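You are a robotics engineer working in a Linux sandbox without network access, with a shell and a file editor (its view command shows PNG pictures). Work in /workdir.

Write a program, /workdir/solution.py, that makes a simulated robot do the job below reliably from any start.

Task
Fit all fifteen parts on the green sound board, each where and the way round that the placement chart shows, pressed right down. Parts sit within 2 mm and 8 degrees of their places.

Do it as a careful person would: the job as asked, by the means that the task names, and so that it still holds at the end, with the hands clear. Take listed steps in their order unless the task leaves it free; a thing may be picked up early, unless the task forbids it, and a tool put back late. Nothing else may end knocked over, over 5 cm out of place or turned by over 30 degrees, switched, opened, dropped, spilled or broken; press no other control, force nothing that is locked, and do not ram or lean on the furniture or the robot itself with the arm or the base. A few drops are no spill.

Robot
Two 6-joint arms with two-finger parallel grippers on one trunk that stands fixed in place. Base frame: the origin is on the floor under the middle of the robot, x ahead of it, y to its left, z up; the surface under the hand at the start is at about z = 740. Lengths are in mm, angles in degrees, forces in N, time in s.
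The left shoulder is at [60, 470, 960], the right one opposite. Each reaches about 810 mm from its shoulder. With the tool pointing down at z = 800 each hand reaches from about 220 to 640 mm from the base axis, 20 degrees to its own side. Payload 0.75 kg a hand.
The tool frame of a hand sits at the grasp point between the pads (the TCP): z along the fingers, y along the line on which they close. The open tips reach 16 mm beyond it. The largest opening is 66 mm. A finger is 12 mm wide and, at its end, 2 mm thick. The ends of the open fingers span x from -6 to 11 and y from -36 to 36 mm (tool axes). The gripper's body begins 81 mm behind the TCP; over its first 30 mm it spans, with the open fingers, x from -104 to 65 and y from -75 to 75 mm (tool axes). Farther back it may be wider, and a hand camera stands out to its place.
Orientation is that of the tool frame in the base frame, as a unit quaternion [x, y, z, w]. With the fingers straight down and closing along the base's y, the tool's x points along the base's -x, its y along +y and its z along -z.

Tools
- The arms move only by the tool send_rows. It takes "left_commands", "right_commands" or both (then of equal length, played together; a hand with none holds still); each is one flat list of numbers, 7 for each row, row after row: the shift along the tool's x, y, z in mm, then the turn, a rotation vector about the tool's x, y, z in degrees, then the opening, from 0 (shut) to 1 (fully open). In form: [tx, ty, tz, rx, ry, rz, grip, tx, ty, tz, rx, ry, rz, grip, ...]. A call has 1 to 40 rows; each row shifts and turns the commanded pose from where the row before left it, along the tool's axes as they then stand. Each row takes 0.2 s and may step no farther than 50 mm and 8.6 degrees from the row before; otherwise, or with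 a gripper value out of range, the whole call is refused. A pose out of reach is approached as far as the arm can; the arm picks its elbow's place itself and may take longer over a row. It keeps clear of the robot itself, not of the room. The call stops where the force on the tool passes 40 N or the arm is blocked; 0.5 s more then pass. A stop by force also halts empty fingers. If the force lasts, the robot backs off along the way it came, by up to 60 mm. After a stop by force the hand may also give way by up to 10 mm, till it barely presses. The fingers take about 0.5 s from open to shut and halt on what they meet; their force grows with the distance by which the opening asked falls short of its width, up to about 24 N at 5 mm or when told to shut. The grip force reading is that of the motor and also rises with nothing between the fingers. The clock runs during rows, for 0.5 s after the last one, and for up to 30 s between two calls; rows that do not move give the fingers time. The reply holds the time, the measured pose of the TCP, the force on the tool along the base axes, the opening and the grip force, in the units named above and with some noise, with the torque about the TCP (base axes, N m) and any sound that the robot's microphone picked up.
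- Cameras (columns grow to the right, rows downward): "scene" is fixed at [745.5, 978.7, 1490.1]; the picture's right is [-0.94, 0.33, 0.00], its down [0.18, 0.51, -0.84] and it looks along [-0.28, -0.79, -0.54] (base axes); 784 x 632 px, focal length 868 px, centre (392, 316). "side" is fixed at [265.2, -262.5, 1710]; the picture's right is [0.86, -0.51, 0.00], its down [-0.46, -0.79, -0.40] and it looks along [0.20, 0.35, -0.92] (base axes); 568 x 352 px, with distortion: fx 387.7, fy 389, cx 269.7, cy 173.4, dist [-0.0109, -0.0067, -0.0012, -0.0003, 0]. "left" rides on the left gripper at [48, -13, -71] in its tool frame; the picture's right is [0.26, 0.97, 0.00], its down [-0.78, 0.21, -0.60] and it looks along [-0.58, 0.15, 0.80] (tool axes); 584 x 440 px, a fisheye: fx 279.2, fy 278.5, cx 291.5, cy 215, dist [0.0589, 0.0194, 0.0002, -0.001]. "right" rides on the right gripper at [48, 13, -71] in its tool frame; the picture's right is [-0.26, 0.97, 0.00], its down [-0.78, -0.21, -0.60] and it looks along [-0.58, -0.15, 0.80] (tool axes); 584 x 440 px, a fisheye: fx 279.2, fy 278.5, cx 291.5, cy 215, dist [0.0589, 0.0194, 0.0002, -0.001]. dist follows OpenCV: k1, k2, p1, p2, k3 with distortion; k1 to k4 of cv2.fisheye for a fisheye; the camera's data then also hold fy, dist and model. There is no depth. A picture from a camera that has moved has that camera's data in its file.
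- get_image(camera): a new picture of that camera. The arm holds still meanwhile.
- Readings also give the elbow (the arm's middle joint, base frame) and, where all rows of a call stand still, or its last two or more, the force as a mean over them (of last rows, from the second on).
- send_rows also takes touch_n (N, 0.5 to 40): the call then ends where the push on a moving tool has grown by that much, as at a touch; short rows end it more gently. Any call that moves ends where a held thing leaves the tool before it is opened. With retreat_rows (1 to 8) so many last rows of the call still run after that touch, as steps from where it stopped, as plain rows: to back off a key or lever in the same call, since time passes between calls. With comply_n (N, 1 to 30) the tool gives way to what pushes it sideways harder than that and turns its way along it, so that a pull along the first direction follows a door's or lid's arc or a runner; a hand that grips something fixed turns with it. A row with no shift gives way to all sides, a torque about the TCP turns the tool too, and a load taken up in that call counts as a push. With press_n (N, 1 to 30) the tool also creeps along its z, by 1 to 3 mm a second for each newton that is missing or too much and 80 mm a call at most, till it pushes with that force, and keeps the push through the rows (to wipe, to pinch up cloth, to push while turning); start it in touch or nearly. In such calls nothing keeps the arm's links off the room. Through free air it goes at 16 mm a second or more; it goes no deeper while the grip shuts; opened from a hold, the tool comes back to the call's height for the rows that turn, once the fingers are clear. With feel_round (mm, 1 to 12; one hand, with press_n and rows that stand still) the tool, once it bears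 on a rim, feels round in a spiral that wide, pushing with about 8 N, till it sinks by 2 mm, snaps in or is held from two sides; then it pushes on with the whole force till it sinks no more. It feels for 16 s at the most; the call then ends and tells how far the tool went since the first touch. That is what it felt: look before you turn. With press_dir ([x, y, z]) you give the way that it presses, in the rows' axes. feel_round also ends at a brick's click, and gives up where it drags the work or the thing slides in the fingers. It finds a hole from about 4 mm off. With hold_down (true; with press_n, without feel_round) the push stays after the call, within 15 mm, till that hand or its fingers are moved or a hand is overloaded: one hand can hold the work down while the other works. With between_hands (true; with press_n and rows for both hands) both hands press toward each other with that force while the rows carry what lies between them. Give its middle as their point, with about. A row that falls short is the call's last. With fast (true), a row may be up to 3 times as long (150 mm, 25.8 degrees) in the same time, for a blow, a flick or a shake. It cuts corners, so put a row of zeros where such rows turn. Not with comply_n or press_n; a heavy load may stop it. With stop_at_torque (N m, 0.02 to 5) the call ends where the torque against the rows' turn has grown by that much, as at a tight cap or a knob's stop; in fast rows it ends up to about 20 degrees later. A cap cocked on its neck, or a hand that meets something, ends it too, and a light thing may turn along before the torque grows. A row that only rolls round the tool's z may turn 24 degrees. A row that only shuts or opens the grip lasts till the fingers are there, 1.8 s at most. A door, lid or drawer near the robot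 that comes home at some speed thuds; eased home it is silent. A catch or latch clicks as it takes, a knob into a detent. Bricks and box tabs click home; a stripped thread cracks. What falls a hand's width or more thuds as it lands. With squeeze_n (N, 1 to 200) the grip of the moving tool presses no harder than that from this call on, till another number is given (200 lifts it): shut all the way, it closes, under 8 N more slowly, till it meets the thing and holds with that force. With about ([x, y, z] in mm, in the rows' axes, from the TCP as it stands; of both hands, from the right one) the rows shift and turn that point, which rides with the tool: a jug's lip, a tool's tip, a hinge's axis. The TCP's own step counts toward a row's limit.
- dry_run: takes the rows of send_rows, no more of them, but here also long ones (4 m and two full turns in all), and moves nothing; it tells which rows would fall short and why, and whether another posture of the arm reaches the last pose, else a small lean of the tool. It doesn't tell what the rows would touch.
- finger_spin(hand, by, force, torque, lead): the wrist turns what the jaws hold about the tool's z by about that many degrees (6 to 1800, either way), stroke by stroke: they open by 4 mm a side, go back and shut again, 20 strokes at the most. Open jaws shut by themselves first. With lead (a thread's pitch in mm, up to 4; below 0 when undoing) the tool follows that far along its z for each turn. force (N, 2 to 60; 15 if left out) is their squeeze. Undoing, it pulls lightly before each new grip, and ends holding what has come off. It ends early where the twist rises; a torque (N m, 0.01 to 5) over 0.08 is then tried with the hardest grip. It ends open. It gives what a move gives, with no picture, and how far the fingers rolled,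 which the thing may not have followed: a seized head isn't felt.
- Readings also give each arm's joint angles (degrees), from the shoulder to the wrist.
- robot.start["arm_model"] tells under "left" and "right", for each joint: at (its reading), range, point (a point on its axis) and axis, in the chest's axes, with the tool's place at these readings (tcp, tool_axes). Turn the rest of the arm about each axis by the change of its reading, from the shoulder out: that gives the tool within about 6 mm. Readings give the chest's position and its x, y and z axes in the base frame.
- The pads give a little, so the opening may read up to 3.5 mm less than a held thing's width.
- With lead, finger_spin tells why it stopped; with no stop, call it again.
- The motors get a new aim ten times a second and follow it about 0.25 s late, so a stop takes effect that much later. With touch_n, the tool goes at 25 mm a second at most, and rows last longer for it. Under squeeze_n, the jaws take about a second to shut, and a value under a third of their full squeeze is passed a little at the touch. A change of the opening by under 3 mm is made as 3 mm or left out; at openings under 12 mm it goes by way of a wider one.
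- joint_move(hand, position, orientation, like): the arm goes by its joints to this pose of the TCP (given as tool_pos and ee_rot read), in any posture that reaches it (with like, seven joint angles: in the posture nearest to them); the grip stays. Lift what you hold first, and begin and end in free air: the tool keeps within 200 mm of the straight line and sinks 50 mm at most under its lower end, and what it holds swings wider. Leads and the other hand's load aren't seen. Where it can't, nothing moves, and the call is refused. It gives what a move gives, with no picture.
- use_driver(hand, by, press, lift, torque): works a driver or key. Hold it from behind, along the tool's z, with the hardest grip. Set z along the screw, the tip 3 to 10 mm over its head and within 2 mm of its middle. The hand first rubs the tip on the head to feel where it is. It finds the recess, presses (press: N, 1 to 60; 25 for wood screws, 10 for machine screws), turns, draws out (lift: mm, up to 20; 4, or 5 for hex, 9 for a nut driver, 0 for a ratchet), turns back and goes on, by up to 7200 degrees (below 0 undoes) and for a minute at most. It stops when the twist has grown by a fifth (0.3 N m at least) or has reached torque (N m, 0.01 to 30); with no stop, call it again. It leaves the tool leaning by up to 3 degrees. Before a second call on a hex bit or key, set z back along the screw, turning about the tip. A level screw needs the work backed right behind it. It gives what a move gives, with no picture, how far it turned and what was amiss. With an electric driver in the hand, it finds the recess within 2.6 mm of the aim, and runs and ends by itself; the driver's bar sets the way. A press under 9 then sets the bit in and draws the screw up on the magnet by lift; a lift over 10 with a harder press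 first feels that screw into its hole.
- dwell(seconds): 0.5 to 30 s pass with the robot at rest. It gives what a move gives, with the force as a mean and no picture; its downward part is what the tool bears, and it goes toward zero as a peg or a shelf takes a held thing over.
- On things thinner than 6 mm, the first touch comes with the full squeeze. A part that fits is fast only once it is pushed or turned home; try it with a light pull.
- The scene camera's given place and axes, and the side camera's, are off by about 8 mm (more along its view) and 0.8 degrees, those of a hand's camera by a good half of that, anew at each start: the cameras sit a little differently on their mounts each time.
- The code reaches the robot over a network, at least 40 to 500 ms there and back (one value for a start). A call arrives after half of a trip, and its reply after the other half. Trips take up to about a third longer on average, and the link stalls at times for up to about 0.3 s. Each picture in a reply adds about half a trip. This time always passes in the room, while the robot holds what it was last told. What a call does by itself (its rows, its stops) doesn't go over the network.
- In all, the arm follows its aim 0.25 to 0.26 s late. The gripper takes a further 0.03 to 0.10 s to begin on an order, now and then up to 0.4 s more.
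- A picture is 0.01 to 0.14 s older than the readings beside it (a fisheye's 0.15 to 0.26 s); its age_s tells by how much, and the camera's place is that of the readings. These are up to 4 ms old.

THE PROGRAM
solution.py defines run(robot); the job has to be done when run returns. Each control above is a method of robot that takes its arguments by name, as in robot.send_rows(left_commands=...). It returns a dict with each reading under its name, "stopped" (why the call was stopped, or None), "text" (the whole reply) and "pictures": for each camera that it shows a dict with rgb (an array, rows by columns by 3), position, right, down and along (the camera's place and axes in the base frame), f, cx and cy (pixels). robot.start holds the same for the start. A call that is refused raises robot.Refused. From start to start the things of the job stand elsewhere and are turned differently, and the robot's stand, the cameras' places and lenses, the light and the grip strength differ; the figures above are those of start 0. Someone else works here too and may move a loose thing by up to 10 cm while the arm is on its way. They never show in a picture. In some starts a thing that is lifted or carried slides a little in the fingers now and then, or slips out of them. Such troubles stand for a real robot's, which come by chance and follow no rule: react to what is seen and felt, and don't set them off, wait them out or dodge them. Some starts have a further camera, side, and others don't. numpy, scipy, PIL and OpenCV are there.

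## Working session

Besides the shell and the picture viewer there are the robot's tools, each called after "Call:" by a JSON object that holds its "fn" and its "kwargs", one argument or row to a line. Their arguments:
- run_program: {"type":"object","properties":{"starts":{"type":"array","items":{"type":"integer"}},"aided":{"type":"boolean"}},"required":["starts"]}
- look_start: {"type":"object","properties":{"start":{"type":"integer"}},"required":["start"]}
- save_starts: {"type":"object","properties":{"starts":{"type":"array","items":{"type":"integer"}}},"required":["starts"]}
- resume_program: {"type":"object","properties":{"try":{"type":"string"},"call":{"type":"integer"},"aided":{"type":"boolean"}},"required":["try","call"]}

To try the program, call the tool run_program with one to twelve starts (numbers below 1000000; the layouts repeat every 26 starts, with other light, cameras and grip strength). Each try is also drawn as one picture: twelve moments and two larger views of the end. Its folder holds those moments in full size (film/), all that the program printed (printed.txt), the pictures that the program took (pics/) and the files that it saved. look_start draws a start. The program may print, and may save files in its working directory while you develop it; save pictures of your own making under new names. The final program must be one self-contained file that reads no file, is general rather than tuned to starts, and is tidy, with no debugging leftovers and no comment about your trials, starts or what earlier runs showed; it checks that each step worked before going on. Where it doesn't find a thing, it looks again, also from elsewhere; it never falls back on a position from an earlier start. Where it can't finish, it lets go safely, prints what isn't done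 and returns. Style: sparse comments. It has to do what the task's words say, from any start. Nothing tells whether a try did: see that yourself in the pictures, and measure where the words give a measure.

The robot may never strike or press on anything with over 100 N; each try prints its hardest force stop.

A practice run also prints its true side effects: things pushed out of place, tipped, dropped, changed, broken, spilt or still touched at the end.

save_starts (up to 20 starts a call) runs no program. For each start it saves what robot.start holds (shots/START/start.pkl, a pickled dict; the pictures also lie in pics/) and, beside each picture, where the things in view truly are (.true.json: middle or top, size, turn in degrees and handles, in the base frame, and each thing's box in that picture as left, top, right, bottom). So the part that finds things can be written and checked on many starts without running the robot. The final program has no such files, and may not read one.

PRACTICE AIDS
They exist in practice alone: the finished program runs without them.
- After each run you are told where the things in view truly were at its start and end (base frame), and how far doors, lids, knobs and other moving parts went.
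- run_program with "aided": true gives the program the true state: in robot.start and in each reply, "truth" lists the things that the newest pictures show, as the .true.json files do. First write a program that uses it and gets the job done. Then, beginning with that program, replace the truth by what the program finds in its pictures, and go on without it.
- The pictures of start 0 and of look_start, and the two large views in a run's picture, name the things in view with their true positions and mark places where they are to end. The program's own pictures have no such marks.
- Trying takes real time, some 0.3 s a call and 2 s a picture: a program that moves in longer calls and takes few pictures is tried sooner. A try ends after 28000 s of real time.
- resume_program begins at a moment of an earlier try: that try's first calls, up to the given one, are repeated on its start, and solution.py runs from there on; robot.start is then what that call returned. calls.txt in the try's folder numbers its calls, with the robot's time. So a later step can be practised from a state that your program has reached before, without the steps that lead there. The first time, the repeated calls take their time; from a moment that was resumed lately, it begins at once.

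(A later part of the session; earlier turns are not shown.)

```bash
cd /workdir && cat src/h_arm.py src/i_plan.py
```

```text
# ---------------------------------------------------------------- an arm

class Setback(Exception):
    """A step did not work; the arm is where the step left it."""


class Arm:
    """Moves by joint angles, allowing for the joints' sag, play and give."""

    PLAY = np.array([.125, .85, .32, .1, .19, .13])
    SAG = np.array([0, -.45, .1, 0, 0, 0])
    STIFFNESS = np.array([43, 265, 227, 30, 37, 10.0])
    REST = np.array([0, -10, 100, 0, 85, 0.0])

    def __init__(self, robot, hand):
        self.robot, self.hand, self.cal = robot, hand, Calibration(hand)
        self.opening, self.snapped, self.held, self.tints = WIDEST, False, None, []
        self.read(robot.start)
        self.aim, self.slack = self.q.copy(), np.zeros(6)
        camera = fk(hand, self.q) @ nominal_mount(hand)
        self.camera_bias = np.array(robot.start["pictures"][hand]["position"]) - camera[:3, 3]

    def read(self, reply):
        h = self.hand
        T = frame(reply[h + "_tool_pos"], Rotation.from_quat(reply[h + "_ee_rot"]).as_matrix())
        self.q = self.cal.polish(np.array(reply[h + "_joint angles"])[[0, 1, 3, 4, 5, 6]], T)
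        self.width = reply[h + "_width"]
        self.snapped |= "snap" in reply.get("text", "")

    @property
    def pose(self):
        return self.cal.tool(self.q)

    @property
    def parked(self):
        return abs(self.q - self.REST).max() < 8

    def rows_to(self, aim, pace):
        count = int(abs(aim - self.aim).max() / 12) + 1
        while True:
            poses = [fk(self.hand, q) for q in np.linspace(self.aim, aim, count + 1)]
            steps = [inverse(a) @ b for a, b in zip(poses, poses[1:])]
            rows = [np.r_[s[:3, 3], turn_of(s[:3, :3]), self.opening / WIDEST] for s in steps]
            excess = max(max(norm(r[:3]) / pace, norm(r[3:6]) / 8.5) for r in rows)
            if excess <= 1:
                return rows
            count = int(count * excess) + 1

    def send(self, aims, pace=48, rest=0):
        rows = []
        for aim in aims:
            rows += self.rows_to(aim, pace)
            self.aim = aim
        rows += [np.r_[np.zeros(6), self.opening / WIDEST]] * rest
        for i in range(0, len(rows), 40):
            reply = self.robot.send_rows(**{self.hand + "_commands": np.ravel(rows[i:i + 40]).round(5).tolist()})
            self.read(reply)
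            if reply["stopped"]:
                self.aim, self.slack = self.q.copy(), np.zeros(6)
                raise Setback(f"the {self.hand} arm stopped: {reply['stopped']}")

    def grip(self, opening):
        self.opening = min(opening, WIDEST)
        self.send([], rest=3)

    def follow(self, path, pace=48, rest=3):
        """Go through these joint angles, each joint led by as much as it trails now."""
        if np.isnan(path).any() or leeway(path[-1]) < min(leeway(self.q), 0) - 2:
            raise Setback(f"out of the {self.hand} arm's reach")
        aims, last, lead = [], self.q, self.aim - self.q - self.slack
        for q in path:
            self.slack = np.where(abs(q - last) > .1, np.sign(q - last) * self.PLAY, self.slack)
            aims.append(q + lead + self.slack)
            last = q
        self.send(aims, pace, rest)
        self.aim, off = self.q + self.SAG + self.slack, gap(self.pose, self.cal.tool(last))
        if norm(off[:3]) > 30 or norm(off[3:]) > 6:
            raise Setback(f"the {self.hand} arm did not get where it was sent")

    def straight(self, T, pace=12, rest=3):
        start = self.pose
        way = gap(T, start)
        shares = np.linspace(0, 1, int(norm(way[:3]) / 12) + 2)[1:]
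        self.follow([self.cal.joints(nudged(start, way * share)) for share in shares], pace, rest)

    def glide(self, shift):
        """A small shift, ordered as a pure translation that also takes up the joints' play."""
        per_mm = np.linalg.solve(jacobian(self.hand, self.aim), np.eye(6)[:, :3])
        effect = self.cal.base[:3, :3] @ jacobian(self.hand, self.q + self.cal.zeros)[:3]
        order = np.zeros(3)
        for _ in range(150):
            wound = self.slack + per_mm @ order
            miss = shift - effect @ (wound - np.clip(wound, -.9 * self.PLAY, .9 * self.PLAY)
                                     - self.slack + np.clip(self.slack, -.9 * self.PLAY, .9 * self.PLAY))
            if norm(miss) < .12:
                break
            order += .5 * miss
        aim = ik(self.hand, shifted(fk(self.hand, self.aim), order))
        if np.isnan(aim).any():
            raise Setback(f"out of the {self.hand} arm's reach")
        self.slack = np.clip(self.slack + aim - self.aim, -self.PLAY, self.PLAY)
        self.send([aim], rest=2)

    def lower(self, point, target):
        """Bring a point of the tool down on the target in ever smaller steps; the height left when it stalls."""
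        lost, waits = 0, 0
        out = (target - shoulder(self.hand)) * [1, 1, 0]
        out /= norm(out)
        for _ in range(20):
            miss = target - apply(self.pose, point)
            if miss[2] > -.45 or lost > 6.5:
                break
            drop, side = max(-.42 * miss[2], .9), .65 * miss * [1, 1, 0] + .08 * out
            if miss[2] > -3.2 and norm(miss[:2]) > .6 and waits < 5:
                drop, waits = 0, waits + 1
            # The shoulder has much play, so a step inward must also sink for it not to reverse.
            drop = min(max(drop, -1.7 * side @ out), -miss[2])
            self.glide(side + out * max(-side @ out - drop / 1.7, 0) - drop * Z)
            lost = max(lost + drop - (target - apply(self.pose, point))[2] + miss[2], 0)
        return (apply(self.pose, point) - target)[2]

    def look(self):
        view = View(self.robot.get_image(camera=self.hand)["pictures"][self.hand])
        read = shifted(view.T, -self.camera_bias) @ inverse(nominal_mount(self.hand))
        self.q = self.cal.polish(self.q, read)
        self.tints.append(view.gains / view.gains[1])
        view.gains = view.gains[1] * np.median(self.tints, 0)
        view.T, view.free = self.pose @ self.cal.mount, clear_pixels(view, self.cal.mount, self.width)
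        return view


class Push:
    """Bears down with a point of an arm's tool, kept over a target, till a snap is heard."""

    def __init__(self, arm, point, target):
        self.arm, self.point, self.target, self.axes = arm, point, target, arm.pose[:3, :3]
        self.lead, self.aside, self.force, self.twist = arm.aim - arm.q, np.zeros(3), 1.5, 0
        self.deepest = self.depth

    @property
    def depth(self):
        return (self.target - apply(self.arm.pose, self.point))[2]

    def bear(self, twist):
        """Push, turned by the twist about the upright; whether the point sank."""
        arm, self.deepest = self.arm, max(self.deepest, self.depth)
        self.aside += .5 * (self.target - apply(arm.pose, self.point)) * [1, 1, 0]
        self.aside /= max(norm(self.aside) / 3, 1)
        place = self.target + self.aside - (self.deepest + 1) * Z
        turns = [rz(t) @ self.axes for t in np.linspace(self.twist, twist, int(abs(twist - self.twist) / 1.6) + 2)]
        path = arm.cal.joints(np.array([frame(place - R @ self.point, R) for R in turns]))
        if arm.snapped or np.isnan(path).any():
            return False
        give = np.degrees(np.degrees(jacobian(arm.hand, path[-1])[2]) / 1000 * (1 - self.force) / arm.STIFFNESS)
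        aims, way = path + self.lead + give, path[-1] - path[0]
        play = np.where(abs(way) > .1, np.sign(way) * arm.PLAY - arm.slack, 0)
        turning = list(aims[1:] + play) if twist != self.twist else []
        if not turning or leeway(aims).min() > -1:
            arm.send(np.minimum(turning + [aims[-1]], HIGH + 1), rest=2)
            self.twist = twist
        return self.depth > self.deepest + .5

    def sink(self, most, deepest=PIN + 2):
        """Push ever harder up to this force, but gently while the point sinks, since the soft arm would shoot aside."""
        while self.depth < deepest and not self.arm.snapped:
            if not self.bear(self.twist):
                if self.force >= most:
                    return
                self.force = min(self.force + (2 if self.force < 5 else 1), most)

    def ease(self):
        self.arm.send([self.arm.q + self.lead], rest=1)


# ---------------------------------------------------------------- planning

TIP = np.array([2, 0, 16.0])
HOVER = 45.0
REGRASP = 2.0
PLATFORM = (185, 858)


def gripper_points():
    """Points on the shut gripper, how they move with the opening, and the room that each wants beneath it."""
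    points, depths = [], [-75, -48, -20, 0, 16]
    for z in (16, 13, 10, 6, 2, -3, -8, -14, -20, -27, -34, -41, -48, -57, -66, -75):
        low, high, inner, outer = (np.interp(z, depths, row) for row in (
            [-31, -29, -19, -11, -3.5], [29, 28, 16, 11.5, 7.5], [6, 5, 3, 1, 0], [26, 26, 19, 9, 1.5]))
        ring = [(x, outer) for x in np.linspace(low, high, int((high - low) / 7) + 2)]
        ring += [(x, y) for x in (low, high) for y in np.linspace(inner, outer, int(outer / 8) + 2)[:-1]]
        points += [(x, side * y, z, side / 2) for x, y in ring for side in (-1, 1)]
    for xs, ys, zs in (((-21, 21), np.linspace(-77, 77, 14), (-102, -74)), ((43, 65), (-26, -13, 0, 13, 26), (-95, -72)),
                       ((-104, -80, -60), (-24, -12, 0, 12, 24), (-95,)), ((-116,), (-24, -12, 0, 12, 24), (-105, -143)),
                       ((-45, 45), (-30, -10, 10, 30), (-130, -165, -200))):
        points += [(x, y, z, 0) for x, y, z in itertools.product(xs, ys, zs)]
    points = np.array(points, np.float32)
    return points[:, :3], points[:, 3:] * Y.astype(np.float32), np.interp(points[:, 2], [-60, 10], [5, 1])


class Space:
    """Tells where a gripper has room, coming from straight above."""

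    POINTS, SPREAD, BENEATH = gripper_points()
    # Spare opening, room to the sides and beneath, and the cost of making do with them.
    FITS = ((7, 4, 0, 0), (5, 2, 0, .35), (3.5, 1, 0, 1), (3.5, 1, -1.2, 3.5))

    def __init__(self, heights):
        self.heights, self.grown = heights, {}

    def over(self, points, side):
        if side not in self.grown:
            self.grown[side] = cv2.dilate(self.heights, disc(side))
        return points[..., 2] - np.where(points[..., 0] < PLATFORM[0], PLATFORM[1], self.grown[side][cells(points)])

    def room(self, poses, openings, side):
        """The least height of each gripper over what lies within side of it."""
        poses, openings = poses.astype(np.float32), np.broadcast_to(openings, len(poses)).astype(np.float32)
        least = np.empty(len(poses))
        for i in range(0, len(poses), 500):
            T, opening = poses[i:i + 500], openings[i:i + 500, None, None]
            points = (self.POINTS + opening * self.SPREAD) @ T[:, :3, :3].swapaxes(1, 2) + T[:, None, :3, 3]
            least[i:i + 500] = (self.over(points, side) - self.BENEATH).min(1)
        return least

    def costs(self, arms, poses, widths, pushing=False, grace=0):
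        """For each arm and pose the cost of gripping or letting go there, and for each pose the opening."""
        keys = np.round(np.c_[poses[:, :3, 1:3].reshape(-1, 6) * 40, poses[:, :3, 3] * 2, widths] + .123)
        _, first, back = np.unique(keys @ np.sqrt(np.arange(2, 12) + np.pi), return_index=True, return_inverse=True)
        poses, widths, raised = poses[first], widths[first], poses[first]
        raised[:, 2, 3] += HOVER
        qs = np.array([[arm.cal.joints(T) for T in (poses, raised)] for arm in arms])
        free = np.array([arm.cal.leeway(q).min(0) for arm, q in zip(arms, qs)])
        # A push needs shoulder travel in hand.
        strain = np.maximum(1 - free / 12, 0) ** 2 * 1.3 + 3 * np.maximum(.8 - free, 0)
        strain += pushing * 1.5 * np.fmax(qs[:, 0, :, 1] - HIGH[1] + 3, 0)
        tight, openings = np.full(len(poses), np.inf), np.zeros(len(poses))
        reached = free > -.4
        left = np.flatnonzero(reached.any(0) & (poses[:, 2, 2] < -.5 + grace / 8))
        for spare, side, beneath, cost in self.FITS:
            opening = np.maximum(widths[left] + spare, 12.5)
            fits = self.room(poses[left], opening, side) >= beneath - grace / 2
            tight[left[fits]], openings[left[fits]] = cost, opening[fits]
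            left = left[~fits]
        return (np.where(reached, strain, np.inf) + tight)[:, back], openings[back]

    def open_spots(self, middle):
        """Free places on the mat, near the given one, to set a part down."""
        points = grid(290, 500, -420, 320, 10, TABLE)
        clear = cv2.distanceTransform((self.heights < TABLE + 1).astype(np.uint8), cv2.DIST_L2, 5)[cells(points)]
        merit = np.where(clear > 32, np.minimum(clear, 75) - .16 * norm(points - middle, axis=-1), -np.inf)
        spots = []
        while len(spots) < 5 and merit.max() > -np.inf:
            spots.append(points[np.unravel_index(merit.argmax(), merit.shape)])
            merit[norm(points - spots[-1], axis=-1) < 55] = -np.inf
        return spots


@functools.lru_cache(16)
def grasps(kind, offset):
    """Tool frames in the part's frame, and for each the width held, a cost, and its azimuth."""
    shape, found = PARTS[kind], []
    tall = shape.high[2]
    for azimuth in range(offset, 360, 15 if kind in ROUND else 90):
        up, width = lying(kind, azimuth)[2], np.ptp(shape.hull @ rz(azimuth)[:, 1])
        table = (up, (shape.hull @ up).min() + 1.35)
        for lean, camera_up in itertools.product((22, 30, 38, 45, 52, 60, 72, 90, 110, 128, 135, 142), (0, 1)):
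            R = leaning(azimuth, lean, camera_up)
            usual = max(tall / 2 + 3 * R[2, 2], 5.5)
            for height in [usual] + [tall - 9] * int(lean < 65 and tall - 9 > usual + 2):
                def deepest(normal, floor):
                    return (height * normal[2] - 5.5 * abs(normal @ R[:, 0]) - floor) / max(-normal @ R[:, 2], .01)
                standing = min(6, deepest(Z, 2) if lean < 90 else deepest(-Z, 1.35 - tall))
                depths = [min(standing, deepest(*table))]
                for depth in depths + [standing] * int(standing > depths[0] + 1.5):
                    cost = .08 * max(3 - depth, 0) + .02 * (height - usual) + .25 * (lean < 60 and not camera_up)
                    if depth > -3.6:
                        found.append((frame(height * Z + depth * R[:, 2] - R @ TIP, R), width, cost, azimuth))
    return [np.array(column) for column in zip(*found)]


def loose_grasps(part):
    """Like grasps, but askew, end to end or tilted: good only for moving a lying part into the open."""
    hull, middle = part.hull, apply(part.T, Z * part.shape.high[2] / 2)
    round_, found = part.kind in ROUND, []
    for skew, lean, camera_up in itertools.product(range(0, 360, 15), (0, 14, 28, 40, 50), (0, 1)):
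        azimuth, off = heading(part.T[:3, 2]) + skew, abs(wrap(2 * skew)) / 2
        if round_ and 30 < off < 75:
            continue
        for tilt in (0, -12, 12, -24, 24) if round_ and off <= 15 else (0, -10, 10):
            R = turn(tilt * rz(azimuth)[:, 0]) @ leaning(azimuth, lean, camera_up)
            across = (hull - middle) @ R[:, 1]
            width, centre = np.ptp(across), middle + R[:, 1] * (across.max() + across.min()) / 2
            droop = 5.5 * abs(R[2, 0]) + (width / 2 + 4) * abs(R[2, 1])
            deep = min((centre[2] - droop - hull[:, 2].min() - 1.35) / -R[2, 2], 5)
            shallow = 1 if round_ or off > 45 else (centre[2] - 5.5 * abs(R[2, 0]) - hull[:, 2].max() + 7) / -R[2, 2]
            for depth, shift in itertools.product({deep, min(deep, shallow, 1)}, (0, -4, 4, 8)[:3 + (np.ptp(hull @ rz(azimuth)[:, 0]) > 27)]):
                if depth > (-.5 if round_ and off < 45 else -9):
                    tip = centre + depth * R[:, 2] + shift * rz(azimuth)[:, 0]
                    cost = min(off, 90 - off) / 25 + .6 * (off > 45) + abs(tilt) / (50 if round_ else 14)
                    found.append((inverse(part.T) @ frame(tip - R @ TIP, R), width,
                                  cost + abs(shift) / 8 + .08 * max(3 - depth, 0)))
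    return [np.array(column) for column in zip(*found)]


Step = collections.namedtuple("Step", "cost arm grasp opening goal release last")


class Route:
    """The cheapest way to seat a part, with stops on the mat to take it anew where needed."""

    def __init__(self, arms, space, part, seat, failed=()):
        self.arms, self.space, self.part, self.failed = arms, space, part, failed
        roll = int(heading(-part.T[2, :3]) + 360.5) % 15 if part.kind in ROUND else 0
        self.frames, self.widths, self.fees, self.azimuths = grasps(part.kind, roll)
        pick, self.openings = space.costs(arms, part.T @ self.frames, self.widths)
        self.pick = pick + self.fees + 2 * abs((part.T @ self.frames)[:, 2, 1]) + self.doubt(self.frames)
        self.seats = np.array([seat] + [seat @ frame(R=rz(180))] * (part.kind in EITHER_WAY))
        self.spots = space.open_spots([370, seat[1, 3] / 3, TABLE])
        self.risks = self.risks_of_play()

    def risks_of_play(self):
        """For each arm, seat and grasp the cost of the chance that the part sits too askew to be fitted."""
        pitches = [self.frames @ frame(TIP - ry(a) @ TIP, ry(a)) for a in (-4, 4)]
        rolls = [frame(R=rz(a)) @ self.frames for a in (-12, 12) if self.part.kind in ROUND]
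        tools = (frame(2 * Z) @ self.seats[:, None] @ np.array(pitches + rolls)[:, None]).reshape(-1, 4, 4)
        costs = self.space.costs(self.arms, tools, np.resize(self.widths, len(tools)), True, 1.2)[0]
        return .45 * np.isinf(costs).reshape(len(self.arms), -1, len(self.seats), len(self.frames)).sum(1)

    def doubt(self, frames):
        """The cost of resembling grasps that did not work."""
        return sum(1.2 * (((self.part.T @ frames)[:, :3, :3] * T[:3, :3]).sum((1, 2)) > 2.9) for T in self.failed)

    def first_step(self):
        """None when there is no way."""
        steps = [self.cheapest(self.pick, self.frames, self.openings, self.seats, self.widths, self.risks, True)]
        if steps[0].cost > REGRASP and self.spots:
            poses, values = self.stops()
            steps += [self.by_way_of(poses[:, :, r], values[..., r], self.pick, self.frames, self.openings, self.widths)
                      for r in range(poses.shape[2]) if np.isfinite(values[..., r]).any()]
            if self.pick.min() > .7 and abs(self.part.T[2, 2]) < .7:
                r = (poses[0, 0, :, 2, :3] @ self.part.T[2, :3]).argmax()
                frames, widths, fees = loose_grasps(self.part)
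                pick, openings = self.space.costs(self.arms, self.part.T @ frames, widths)
                pick += fees + .3 + self.doubt(frames)
                steps.append(self.by_way_of(poses[:, :, r], values[..., r], pick, frames, openings, widths, .45))
        best = min(steps, key=lambda step: step.cost)
        return best if np.isfinite(best.cost) else None

    def from_hand(self, arm, fallback):
        """The step that rests what the arm holds on the mat, if need be with the fallback's axes."""
        poses, values = self.stops()
        goals = [(poses[:, :, r], np.fmin(values[..., r], 20)) for r in range(poses.shape[2])]
        spare = np.array([[resting(self.part.kind, rz(yaw) @ fallback, spot).T for yaw in range(0, 360, 15)]
                          for spot in self.spots])
        pick, width = np.array([[0 if a is arm else np.inf] for a in self.arms]), np.ptp(arm.held.hull[:, 1:2], axis=0)
        return min((self.by_way_of(*goal, pick, inverse(arm.held.T)[None], width, width, tilt)
                    for goal, tilt in [(goal, .2) for goal in goals] + [((spare, np.full(spare.shape[:2], 30)), 1)]),
                   key=lambda step: step.cost)

    def cheapest(self, pick, frames, openings, goals, widths, onward, last):
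        tools = goals[:, None] @ frames
        put, releases = self.space.costs(self.arms, tools.reshape(-1, 4, 4), np.tile(widths, len(goals)), last)
        total = pick[:, None] + put.reshape(-1, *tools.shape[:2]) + onward
        a, k, g = np.unravel_index(total.argmin(), total.shape)
        return Step(total.min(), self.arms[a], frames[g], openings[g], goals[k], releases[k * len(frames) + g], last)

    def by_way_of(self, poses, values, pick, frames, openings, widths, tilt=.02):
        tools = frame([500, 0, poses[0, 0, 2, 3]], poses[0, 0, :3, :3]) @ frames
        suited = np.flatnonzero(np.isfinite(pick).any(0) & (tools[:, 2, 2] < -.55) & (abs(tools[:, 2, 1]) < tilt))
        suited = suited[Space(relief([])).room(tools[suited], widths[suited] + 3.5, 1) > -1.2]
        g = suited[np.argsort(pick[:, suited].min(0))[:16]]
        if not len(g):
            return Step(np.inf, *[None] * 6)
        return self.cheapest(pick[:, g], frames[g], openings[g], poses.reshape(-1, 4, 4), widths[g],
                             values.reshape(-1, 1) + REGRASP, False)

    def stops(self):
        """Poses on the mat by spot, yaw and rest, and what it costs to seat the part from each."""
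        kind, frames, arms = self.part.kind, self.frames, self.arms
        rests = [lying(kind, roll) for roll in np.unique(self.azimuths)] + [rx(180)] * (kind != "voice module")
        rests = np.array([resting(kind, R, 0 * Z).T for R in rests])
        tools = rests[:, None] @ frames
        rest, grasp = np.nonzero((tools[..., 2, 2] < -.55) & (abs(tools[..., 2, 1]) < .02))
        poses = np.array([[frame(spot, rz(yaw)) for yaw in range(0, 360, 15)] for spot in self.spots])[:, :, None] @ rests
        tools = poses[:, :, rest] @ frames[grasp]
        hold = self.space.costs(arms, tools.reshape(-1, 4, 4), np.tile(self.widths[grasp], len(self.spots) * 24))[0]
        hold = hold.reshape(len(arms), *tools.shape[:3])
        onward = np.stack([self.space.costs(arms, T @ frames, self.widths, True)[0] for T in self.seats], 1)
        onward = (onward + self.risks).min(1)
        for _ in range(3):
            taken = (hold + self.fees[grasp] + onward[:, None, None, grasp]).min(0)
            values = np.stack([taken[..., rest == r].min(-1, initial=np.inf) for r in range(len(rests))], -1)
            # A part seldom lands just as meant, so its neighbours in yaw count too.
            values = .7 * values + .15 * sum(np.minimum(np.roll(values, k, 1), values + 2) for k in (-1, 1))
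            values += .03 * np.arange(len(self.spots))[:, None, None]
            np.minimum.at(onward.T, grasp, (hold + values[..., rest] + REGRASP).min((1, 2)).T)
        return poses, values
```

```bash
cd /workdir && cat src/j_look.py src/e_shapes.py
```

```text
# ---------------------------------------------------------------- looking and moving among the things

STANCES = np.array([leaning(a, lean, up) for a in range(0, 360, 15) for lean in range(0, 71, 10) for up in (0, 1)])


def body_points(arm, q):
    """Points on the gripper, the forearm and what is held."""
    T, joints, _ = chain(arm.hand, q + arm.cal.zeros)
    points = (Space.POINTS + arm.opening * Space.SPREAD)[::3]
    points = np.vstack([points, arm.held.hull[::4]]) if arm.held else points
    forearm = np.linspace(joints[2], joints[3], 8)[:, None] + 30 * SLABS
    return apply(arm.cal.base, np.vstack([apply(T, points), *forearm]))


def steepness(sights):
    return -np.arccos(-sights[:, 2]) * 1.5


def novelty(sights, views, target):
    """How much each line of sight adds to those of the views."""
    earlier = np.array([(target - v.T[:3, 3]) / norm(target - v.T[:3, 3]) for v in views])
    apart = np.arccos(np.clip(sights @ earlier.T, -1, 1)).min(1)
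    return 2 * np.minimum(apart, .95) - 4 * np.maximum(sights[:, 2] + .6, 0)


class Bench:
    """The arms, and what is known of the things on the table."""

    def __init__(self, robot):
        self.arms = [Arm(robot, hand) for hand in SIDE]
        self.fixtures, self.loose, self.unknown, self.seated = [], [], [], {}
        self.clutter, self.surveys = relief([]) + 60, 0
        self.board = self.atlas = None
        self.fixed_views = [View(d) for name, d in robot.start["pictures"].items() if name not in SIDE]

    def things(self, without=None):
        return [t for t in self.fixtures + self.loose + list(self.seated.values()) if t is not without]

    def space(self, without=None, besides=()):
        return Space(np.maximum(self.clutter, relief(self.things(without) + self.unknown + list(besides))))

    def other(self, arm):
        return self.arms[arm is self.arms[0]]

    def missing(self):
        wanted = collections.Counter(kind for name, (kind, _, _) in SLOTS.items() if name not in self.seated)
        return wanted - collections.Counter(part.kind for part in self.loose)

    def travel(self, arm, q, alone=True):
        """Go to these joint angles, with the shoulder raised on the way as far as the things and the other arm ask."""
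        other = self.other(arm)
        if alone and not other.parked:
            self.travel(other, other.REST, False)
        if leeway(q) < -2:
            raise Setback(f"out of the {arm.hand} arm's reach")
        space, others, ways = self.space(), cKDTree(body_points(other, other.q)), []
        for lift in (0, 4, 8, 14, 22, 32, 45):
            path = [np.clip(end - lift * np.eye(6)[1], LOW, HIGH) for end in (arm.q, q) if lift] + [q]
            samples = np.vstack([np.linspace(a, b, int(abs(b - a).max() / 4) + 2) for a, b in zip([arm.q] + path, path)])
            points = np.array([body_points(arm, k) for k in samples])
            room = np.minimum(space.over(points, 8), others.query(points, distance_upper_bound=99)[0] - 15).min(1)
            gone, left = (norm(points - points[i], axis=-1).max(1) for i in (0, -1))
            lack = (np.minimum(np.minimum(room[0] + .2 * gone, room[-1] + .2 * left) - 4, 40) - room).max()
            ways.append((lack, path, room.min() > min(room[0], room[-1], 10) - 6))
            if lack <= 0:
                break
        _, path, safe = min(ways, key=lambda way: way[0])
        if not safe:
            raise Setback(f"no clear way for the {arm.hand} arm")
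        arm.follow(path, 36 if arm.held else 48, 4)

    def vantages(self, arm, target, distances):
        """Joint angles from which the hand's camera sees the target, with the lines of sight and the distances."""
        mount = arm.cal.mount
        sights = np.tile(STANCES @ mount[:3, :3] @ [0, -.25, .968], (len(distances), 1))
        distances = np.repeat(distances, len(STANCES))
        poses = np.tile([frame(target - R @ mount[:3, 3], R) for R in STANCES], (len(distances) // len(STANCES), 1, 1))
        poses[:, :3, 3] -= sights * distances[:, None]
        q = arm.cal.joints(poses)
        good = (arm.cal.leeway(q) > 5) & (q[:, 2] > 35) & (q[:, 4] + arm.cal.zeros[4] > 15) & (sights[:, 2] < -.4)
        good[good] = self.space().room(poses[good], WIDEST, 14) > 16
        return q[good], sights[good], distances[good]

    def look_from(self, arm, q):
        arm.opening = WIDEST
        self.travel(arm, q)
        return arm.look()

    def look_at(self, target, distance, merit):
        """A picture of the target from about that distance, along a line of sight of high merit."""
        options = []
        for arm in self.arms:
            q, sights, far = self.vantages(arm, target, distance * np.array([1, 1.2, 1.5, 2]))
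            if len(q):
                ways, back = np.unique(sights.round(1), axis=0, return_inverse=True)
                value = merit(ways / norm(ways, axis=1, keepdims=True))[back.ravel()] - 1.5 * np.log(far)
                value -= abs(q - arm.q).max(1) / 350 + .4 * arm.parked
                options.append((value.max(), arm, q[value.argmax()]))
        if not options:
            raise Setback("a place could not be looked at")
        return self.look_from(*max(options, key=lambda option: option[0])[1:])

    def calibrate(self, arm, board, first):
        """Fit the arm's errors to sightings of the board from varied postures; the board's frame and the sightings."""
        q, sights, far = self.vantages(arm, board[:3, 3], np.arange(140, 340, 20))
        q = q[np.argsort(far / -sights[:, 2])]
        chosen, views = [], []
        for group in (q[abs(q[:, 5]) < 90], q[abs(q[:, 5]) >= 90]):
            near = group[:max(len(group) // 3, 12)]
            picks = list(near[:1])
            while 0 < len(picks) < 4:
                picks.append(near[np.min([norm((near - p) * [2, 1, 1, 1, 2, 1], axis=1) for p in picks], 0).argmax()])
            chosen += sorted(picks, key=lambda p: p[5])
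        for number, q in enumerate(chosen + list(q[1:25:4])):
            if number >= len(chosen) and len(arm.cal.sightings) >= 7:
                break
            view = self.look_from(arm, q)
            found = find_holes(view.at(inverse(board) @ view.T))
            if found:
                if first and not views:
                    board = frame(np.r_[(view.T @ inverse(found[0].T))[:2, 3], BOARD_TOP], board[:3, :3])
                views.append(found[0])
                arm.cal.sightings.append((arm.q, found[0].T))
                arm.cal.fit(board)
        return board, views

    def anchored(self, board):
        """The board's frame, and the arms fitted to it, with the shoulders put back where they belong."""
        left, right = (apply(arm.cal.base, shoulder(arm.hand)) for arm in self.arms)
        chest = frame((left + right) / 2 * [1, 1, 0], rz(heading(left - right) - 90))
        board = frame(shoulder("left") * X) @ inverse(chest) @ board
        for arm in self.arms:
            arm.cal.fit(board)
        return board

    def find_board(self):
        for arm in self.arms:
            self.travel(arm, arm.REST, False)
        views = self.fixed_views
        for _ in range(3):
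            board = max(map(spot_board, views), key=lambda guess: guess[0])[1]
            if board is not None:
                self.clutter = relief([]) + 60 + 200 * (grid(*AREA, 1)[..., 0] > board[0, 3] + 125).astype(np.float32)
                seen = []
                for arm in sorted(self.arms, key=lambda arm: norm(shoulder(arm.hand) - board[:3, 3])):
                    arm.cal = Calibration(arm.hand)
                    board, sightings = self.calibrate(arm, board, not seen)
                    seen += sightings
                if min(len(arm.cal.sightings) for arm in self.arms) >= 4:
                    self.board, self.atlas = self.anchored(board), Atlas(seen)
                    self.fixtures = [Thing("holder", HOLDER, self.board)]
                    return
            views = [self.look_at(np.array([500, y, TABLE]), 350, steepness) for y in (-250, 0, 250)]
        raise Setback("the sound board was not found")

    def inspect(self, place, kinds):
        """Look at the place from close by and several sides; the part that lies there, or None."""
        levels, beside_edge = footing(place, relief(self.fixtures))
        target, things = np.r_[place[:2], np.mean(levels) + 8], self.things()
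        views = [self.look_at(target, 125, steepness)]
        for _ in range(2):
            views.append(self.look_at(target, 125, lambda sights: novelty(sights, views, target)))
        fits = rough_fits(place, levels, beside_edge, views, things, kinds)
        if abs(fits[0][1].centre - place)[:2].max() > 10:
            fits = rough_fits(fits[0][1].centre, levels, beside_edge, views, things, kinds)
        if fits[0][0] <= 0:
            return None
        candidates = [thing for score, thing in fits[:5] if score > .7 * fits[0][0]]
        while True:
            part, _, lead, rival = recognise(candidates, beside_edge, views, things)
            if lead > 600 or len(views) == 5 or part.kind == rival.kind and part.kind in ROUND & EITHER_WAY:
                break
            candidates = [part, rival]
            views.append(self.look_at(part.centre, 125, lambda sights: 2 * telling(part, rival, sights)
                                      + .5 * novelty(sights, views, target)))
        patches = [facing(view, part, things, 5) for view in views]
        part = slide(levelled(part, levels), patches)
        matches = [match(patch, part) for patch in patches]
        if max(matches) > 1.5 and matches[-1] > -1:
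            self.loose.append(part)
            return part
        return None

    def survey(self):
        """Look over the table, keep the parts that still lie where they did, and search for the others."""
        rng = np.random.default_rng(self.surveys)
        way = np.r_[rng.normal(size=2) * .4 * (self.surveys > 0), -1]
        targets = [(-170, -320), (110, -320), (110, -110), (-170, -110), (-170, 110), (110, 110), (110, 320), (-170, 320)]
        views = [self.look_at(np.r_[self.board[:2, 3] + target + rng.normal(size=2) * 25 * (self.surveys > 0), TABLE],
                              280, lambda sights: 3 * sights @ way / norm(way)) for target in targets]
        self.surveys += 1
        self.fixtures[1:] = find_pads(views)
        self.loose = [part for part in self.loose if sum(match(facing(view, part, self.things(part)), part)
                                                         for view in nearest(views, part.centre, 15)[:2]) > 1]
        self.clutter, spots = odd_places(views, self.things())
        self.unknown = [Thing("unknown", LUMP, frame(place)) for mass, place in spots if mass > .45]
        empty = []
        for mass, place in red_spot(views, self.things()) * self.missing()["voice module"] + spots:
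            if not self.missing() or len(empty) == 6:
                break
            if (any(norm((place - t.centre)[:2]) < 16 for t in self.loose + list(self.seated.values()))
                    or any(norm(place - other) < 28 for other in empty)):
                continue
            near = nearest(views, place, 20)[:3]
            if not near or mass < .5 and rough_fits(place, *footing(place, relief(self.fixtures)), near, self.things(),
                                                    self.missing())[0][0] < 50:
                continue
            try:
                if not self.inspect(place, {SLOTS[name][0] for name in SLOTS if name not in self.seated}):
                    empty.append(place)
            except Setback as setback:
                print(setback)
        self.unknown = [t for t in self.unknown if all(norm((t.centre - p.centre)[:2]) > 22 for p in self.loose)]


# ---------------------------------------------------------------- shapes

SLABS = np.array([X, Y, Z, -X, -Y, -Z])


def box(colour, x, y, z):
    """A span is a half width or a pair of ends."""
    low, high = np.array([(-s, s) if np.isscalar(s) else s for s in (x, y, z)], float).T
    return dict(colour=colour, normals=SLABS, offsets=np.r_[high, -low], low=low, high=high, wall=None)


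def rod(colour, radius, span, at=(0, 0, 0), axis=2, y_most=np.inf):
    spans = [span if i == axis else (at[i] - radius, at[i] + radius) for i in range(3)]
    spans[1] = (spans[1][0], min(spans[1][1], y_most))
    return dict(box(colour, *spans), wall=(np.array(at, float), np.arange(3) != axis, radius))


def outline(piece):
    corners = np.array(list(itertools.product(*zip(piece["low"], piece["high"]))))
    if not piece["wall"]:
        return corners
    at, across, radius = piece["wall"]
    rim = np.repeat(corners[[0, -1]], 24, 0)
    angles = np.radians(np.arange(48) * 15)
    rim[:, across] = at[across] + radius * np.c_[np.cos(angles), np.sin(angles)]
    return np.minimum(rim, piece["high"])


class Shape:
    """A union of convex pieces."""

    def __init__(self, *pieces):
        self.pieces = pieces
        self.colours = np.array([list(COLOURS).index(p["colour"]) for p in pieces])
        self.low, self.high = np.min([p["low"] for p in pieces], 0), np.max([p["high"] for p in pieces], 0)
        self.middle, self.radius = (self.low + self.high) / 2, norm(self.high - self.low) / 2
        self.corners = np.array(list(itertools.product(*zip(self.low, self.high))))
        self.hull = np.vstack([outline(piece) for piece in pieces])

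    def cast(self, T, eye, rays):
        """For each frame and ray: how far along it the shape is met, and the facet (colour * 8 + face, or -1)."""
        shape, T = T.shape[:-2] + rays.shape[:-1], T.reshape(-1, 4, 4)
        back, rays = T[:, :3, :3].swapaxes(1, 2).astype(np.float32), rays.reshape(-1, 3).T.astype(np.float32)
        eyes, ways, lengths = np.einsum("nij,nj->ni", back, eye - T[:, :3, 3]), back @ rays, (rays * rays).sum(0)
        d = np.hstack(ways)
        depth, facet = np.full(d.shape[1], np.inf, np.float32), np.full(d.shape[1], -1, np.int16)
        for colour, piece in zip(self.colours, self.pieces):
            to, size = (piece["low"] + piece["high"]) / 2 - eyes, (piece["high"] - piece["low"]) / 2
            beyond = ((to * to).sum(1, keepdims=True) - size @ size).astype(np.float32)
            near = np.flatnonzero((to[:, None].astype(np.float32) @ ways)[:, 0] ** 2 > lengths * beyond)
            r, owner = d[:, near], near // len(lengths) if len(T) > 1 else [0]
            slope = piece["normals"].astype(np.float32) @ r + np.float32(1e-9)
            t = (piece["offsets"] - eyes @ piece["normals"].T).astype(np.float32).T[:, owner] / slope
            enter, leave = np.where(slope < 0, t, -np.inf), np.where(slope > 0, t, np.inf).min(0)
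            if piece["wall"]:
                at, across, radius = piece["wall"]
                e, r = (eyes - at).T[across][:, owner], r[across].astype(float)
                a, b = (r * r).sum(0) + 1e-12, (e * r).sum(0)
                root = np.sqrt(np.maximum(b * b - a * ((e * e).sum(0) - radius ** 2), 0))
                enter, leave = np.vstack([enter, (-b - root) / a]), np.minimum(leave, (root - b) / a)
            first = enter.max(0)
            hit = (first < leave) & (first > 0) & (first < depth[near])
            depth[near[hit]], facet[near[hit]] = first[hit], colour * 8 + enter[:, hit].argmax(0)
        return depth.reshape(shape), facet.reshape(shape)


def part_shape(kind, *pieces):
    return Shape(*pieces, *[rod("metal", .72, (-PIN, 0), at) for at in pin_places(kind)])


def capacitor(kind, colour, r, h):
    return part_shape(kind, rod(colour, r, (0, h)), rod("white", r + .05, (.4, h - .4), y_most=-.785 * r),
                      rod("grey", r * .755, (h, h + .05)), box("white", r * .4, (-.9 * r, -.5 * r), (h, h + .1)))


def finger(side, width):
    """One tapered finger in the tool frame."""
    normals = np.array([[1, 0, .3], [-1, 0, .42], [0, side, .45], [0, -side, -.07], Z, -Z])
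    through = np.array([[7.5, 0, 16], [-3.5, 0, 16], [0, side * (width / 2 + 1.5), 16],
                        [0, side * width / 2, 16], [0, 0, 16], [0, 0, -42]])
    normals /= norm(normals, axis=1, keepdims=True)
    y = sorted([side * width / 2, side * (width / 2 + 28)])
    tip = dict(box("hand", 30, y, (-42, 16)), normals=normals, offsets=(normals * through).sum(1))
    return [tip, box("hand", (-31, 29), sorted([side * (width / 2 + 5), side * (width / 2 + 28)]), (-76, -38))]


def gripper(width):
    return Shape(*finger(1, width), *finger(-1, width), box("hand", 21, 77, (-102, -74)),
                 box("hand", (-41, 31), 22, (-200, -84)), box("hand", (-116, -40), 24, (-143, -94)))


PARTS = {
    "buzzer": part_shape("buzzer", rod("black", 8.5, (0, 12.3)), rod("white", 4.6, (12.3, 12.35))),
    "jack": part_shape("jack", box("black", 7.8, 5.4, (0, 12.9)), rod("metal", 4.5, (-8.5, -7.8), (0, 0, 6.9), 0),
                       rod("black", 3, (-8.55, -7.8), (0, 0, 6.9), 0)),
    "relay": part_shape("relay", box("sky", 7.7, 9.45, (0, 16))),
    "terminal": part_shape("terminal", box("green", 6, 7.95, (0, 15.8)),
                           *[rod("grey", 2.8, (15.8, 16.1), (0, y, 0)) for y in (-4, 4)],
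                           *[box("black", (-6.05, -6), (y - 2.4, y + 2.4), (3, 8)) for y in (-4, 4)]),
    "film cap": part_shape("film cap", box("yellow", 4.25, 9.5, (0, 16))),
    "choke": part_shape("choke", rod("holder", 7.5, (0, 3)), rod("copper", 6.7, (3, 14)), rod("holder", 7.5, (14, 17))),
    "volume": part_shape("volume", box("grey", 6.5, 7.45, (0, 8.8)), rod("white", 5.8, (8.8, 21.8))),
    "transformer": part_shape("transformer", box("grey", 4.1, 11, (0, 19.9)), box("yellow", 8.4, 6.1, (-.05, 15.6))),
    "small cap": capacitor("small cap", "brown", 6.5, 20.8),
    "large cap": capacitor("large cap", "navy", 9, 29.7),
    "voice module": part_shape("voice module", box("black", 3.45, 11.9, (0, 7)), box("red", (-.2, 2.1), 12.9, (7, 26.9)),
                               box("white", (-3.2, -.2), 7.9, (10.5, 22.9))),
    "amplifier": part_shape("amplifier", box("black", (-2.8, 6.9), 12.2, (0, 27.8)), box("black", (-7, -2.8), 8, (0, 12))),
}
ROUND = {"small cap", "large cap", "choke", "buzzer"}
EITHER_WAY = {"relay", "film cap", "transformer", "volume", "choke", "buzzer"}
PAD = Shape(box("pad", 90, 50, (0, 12)))
HOLDER = Shape(box("holder", 76, 104, (-14, -.1)), box("board", 62, 90, (-1, 0)),
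               *[box("brass", (x - 4, x + 4), y, (0, 3)) for x in (-24, 18) for y in ((-103, -87), (87, 103))])
LUMP = Shape(rod("black", 13, (-6, 14)))
```

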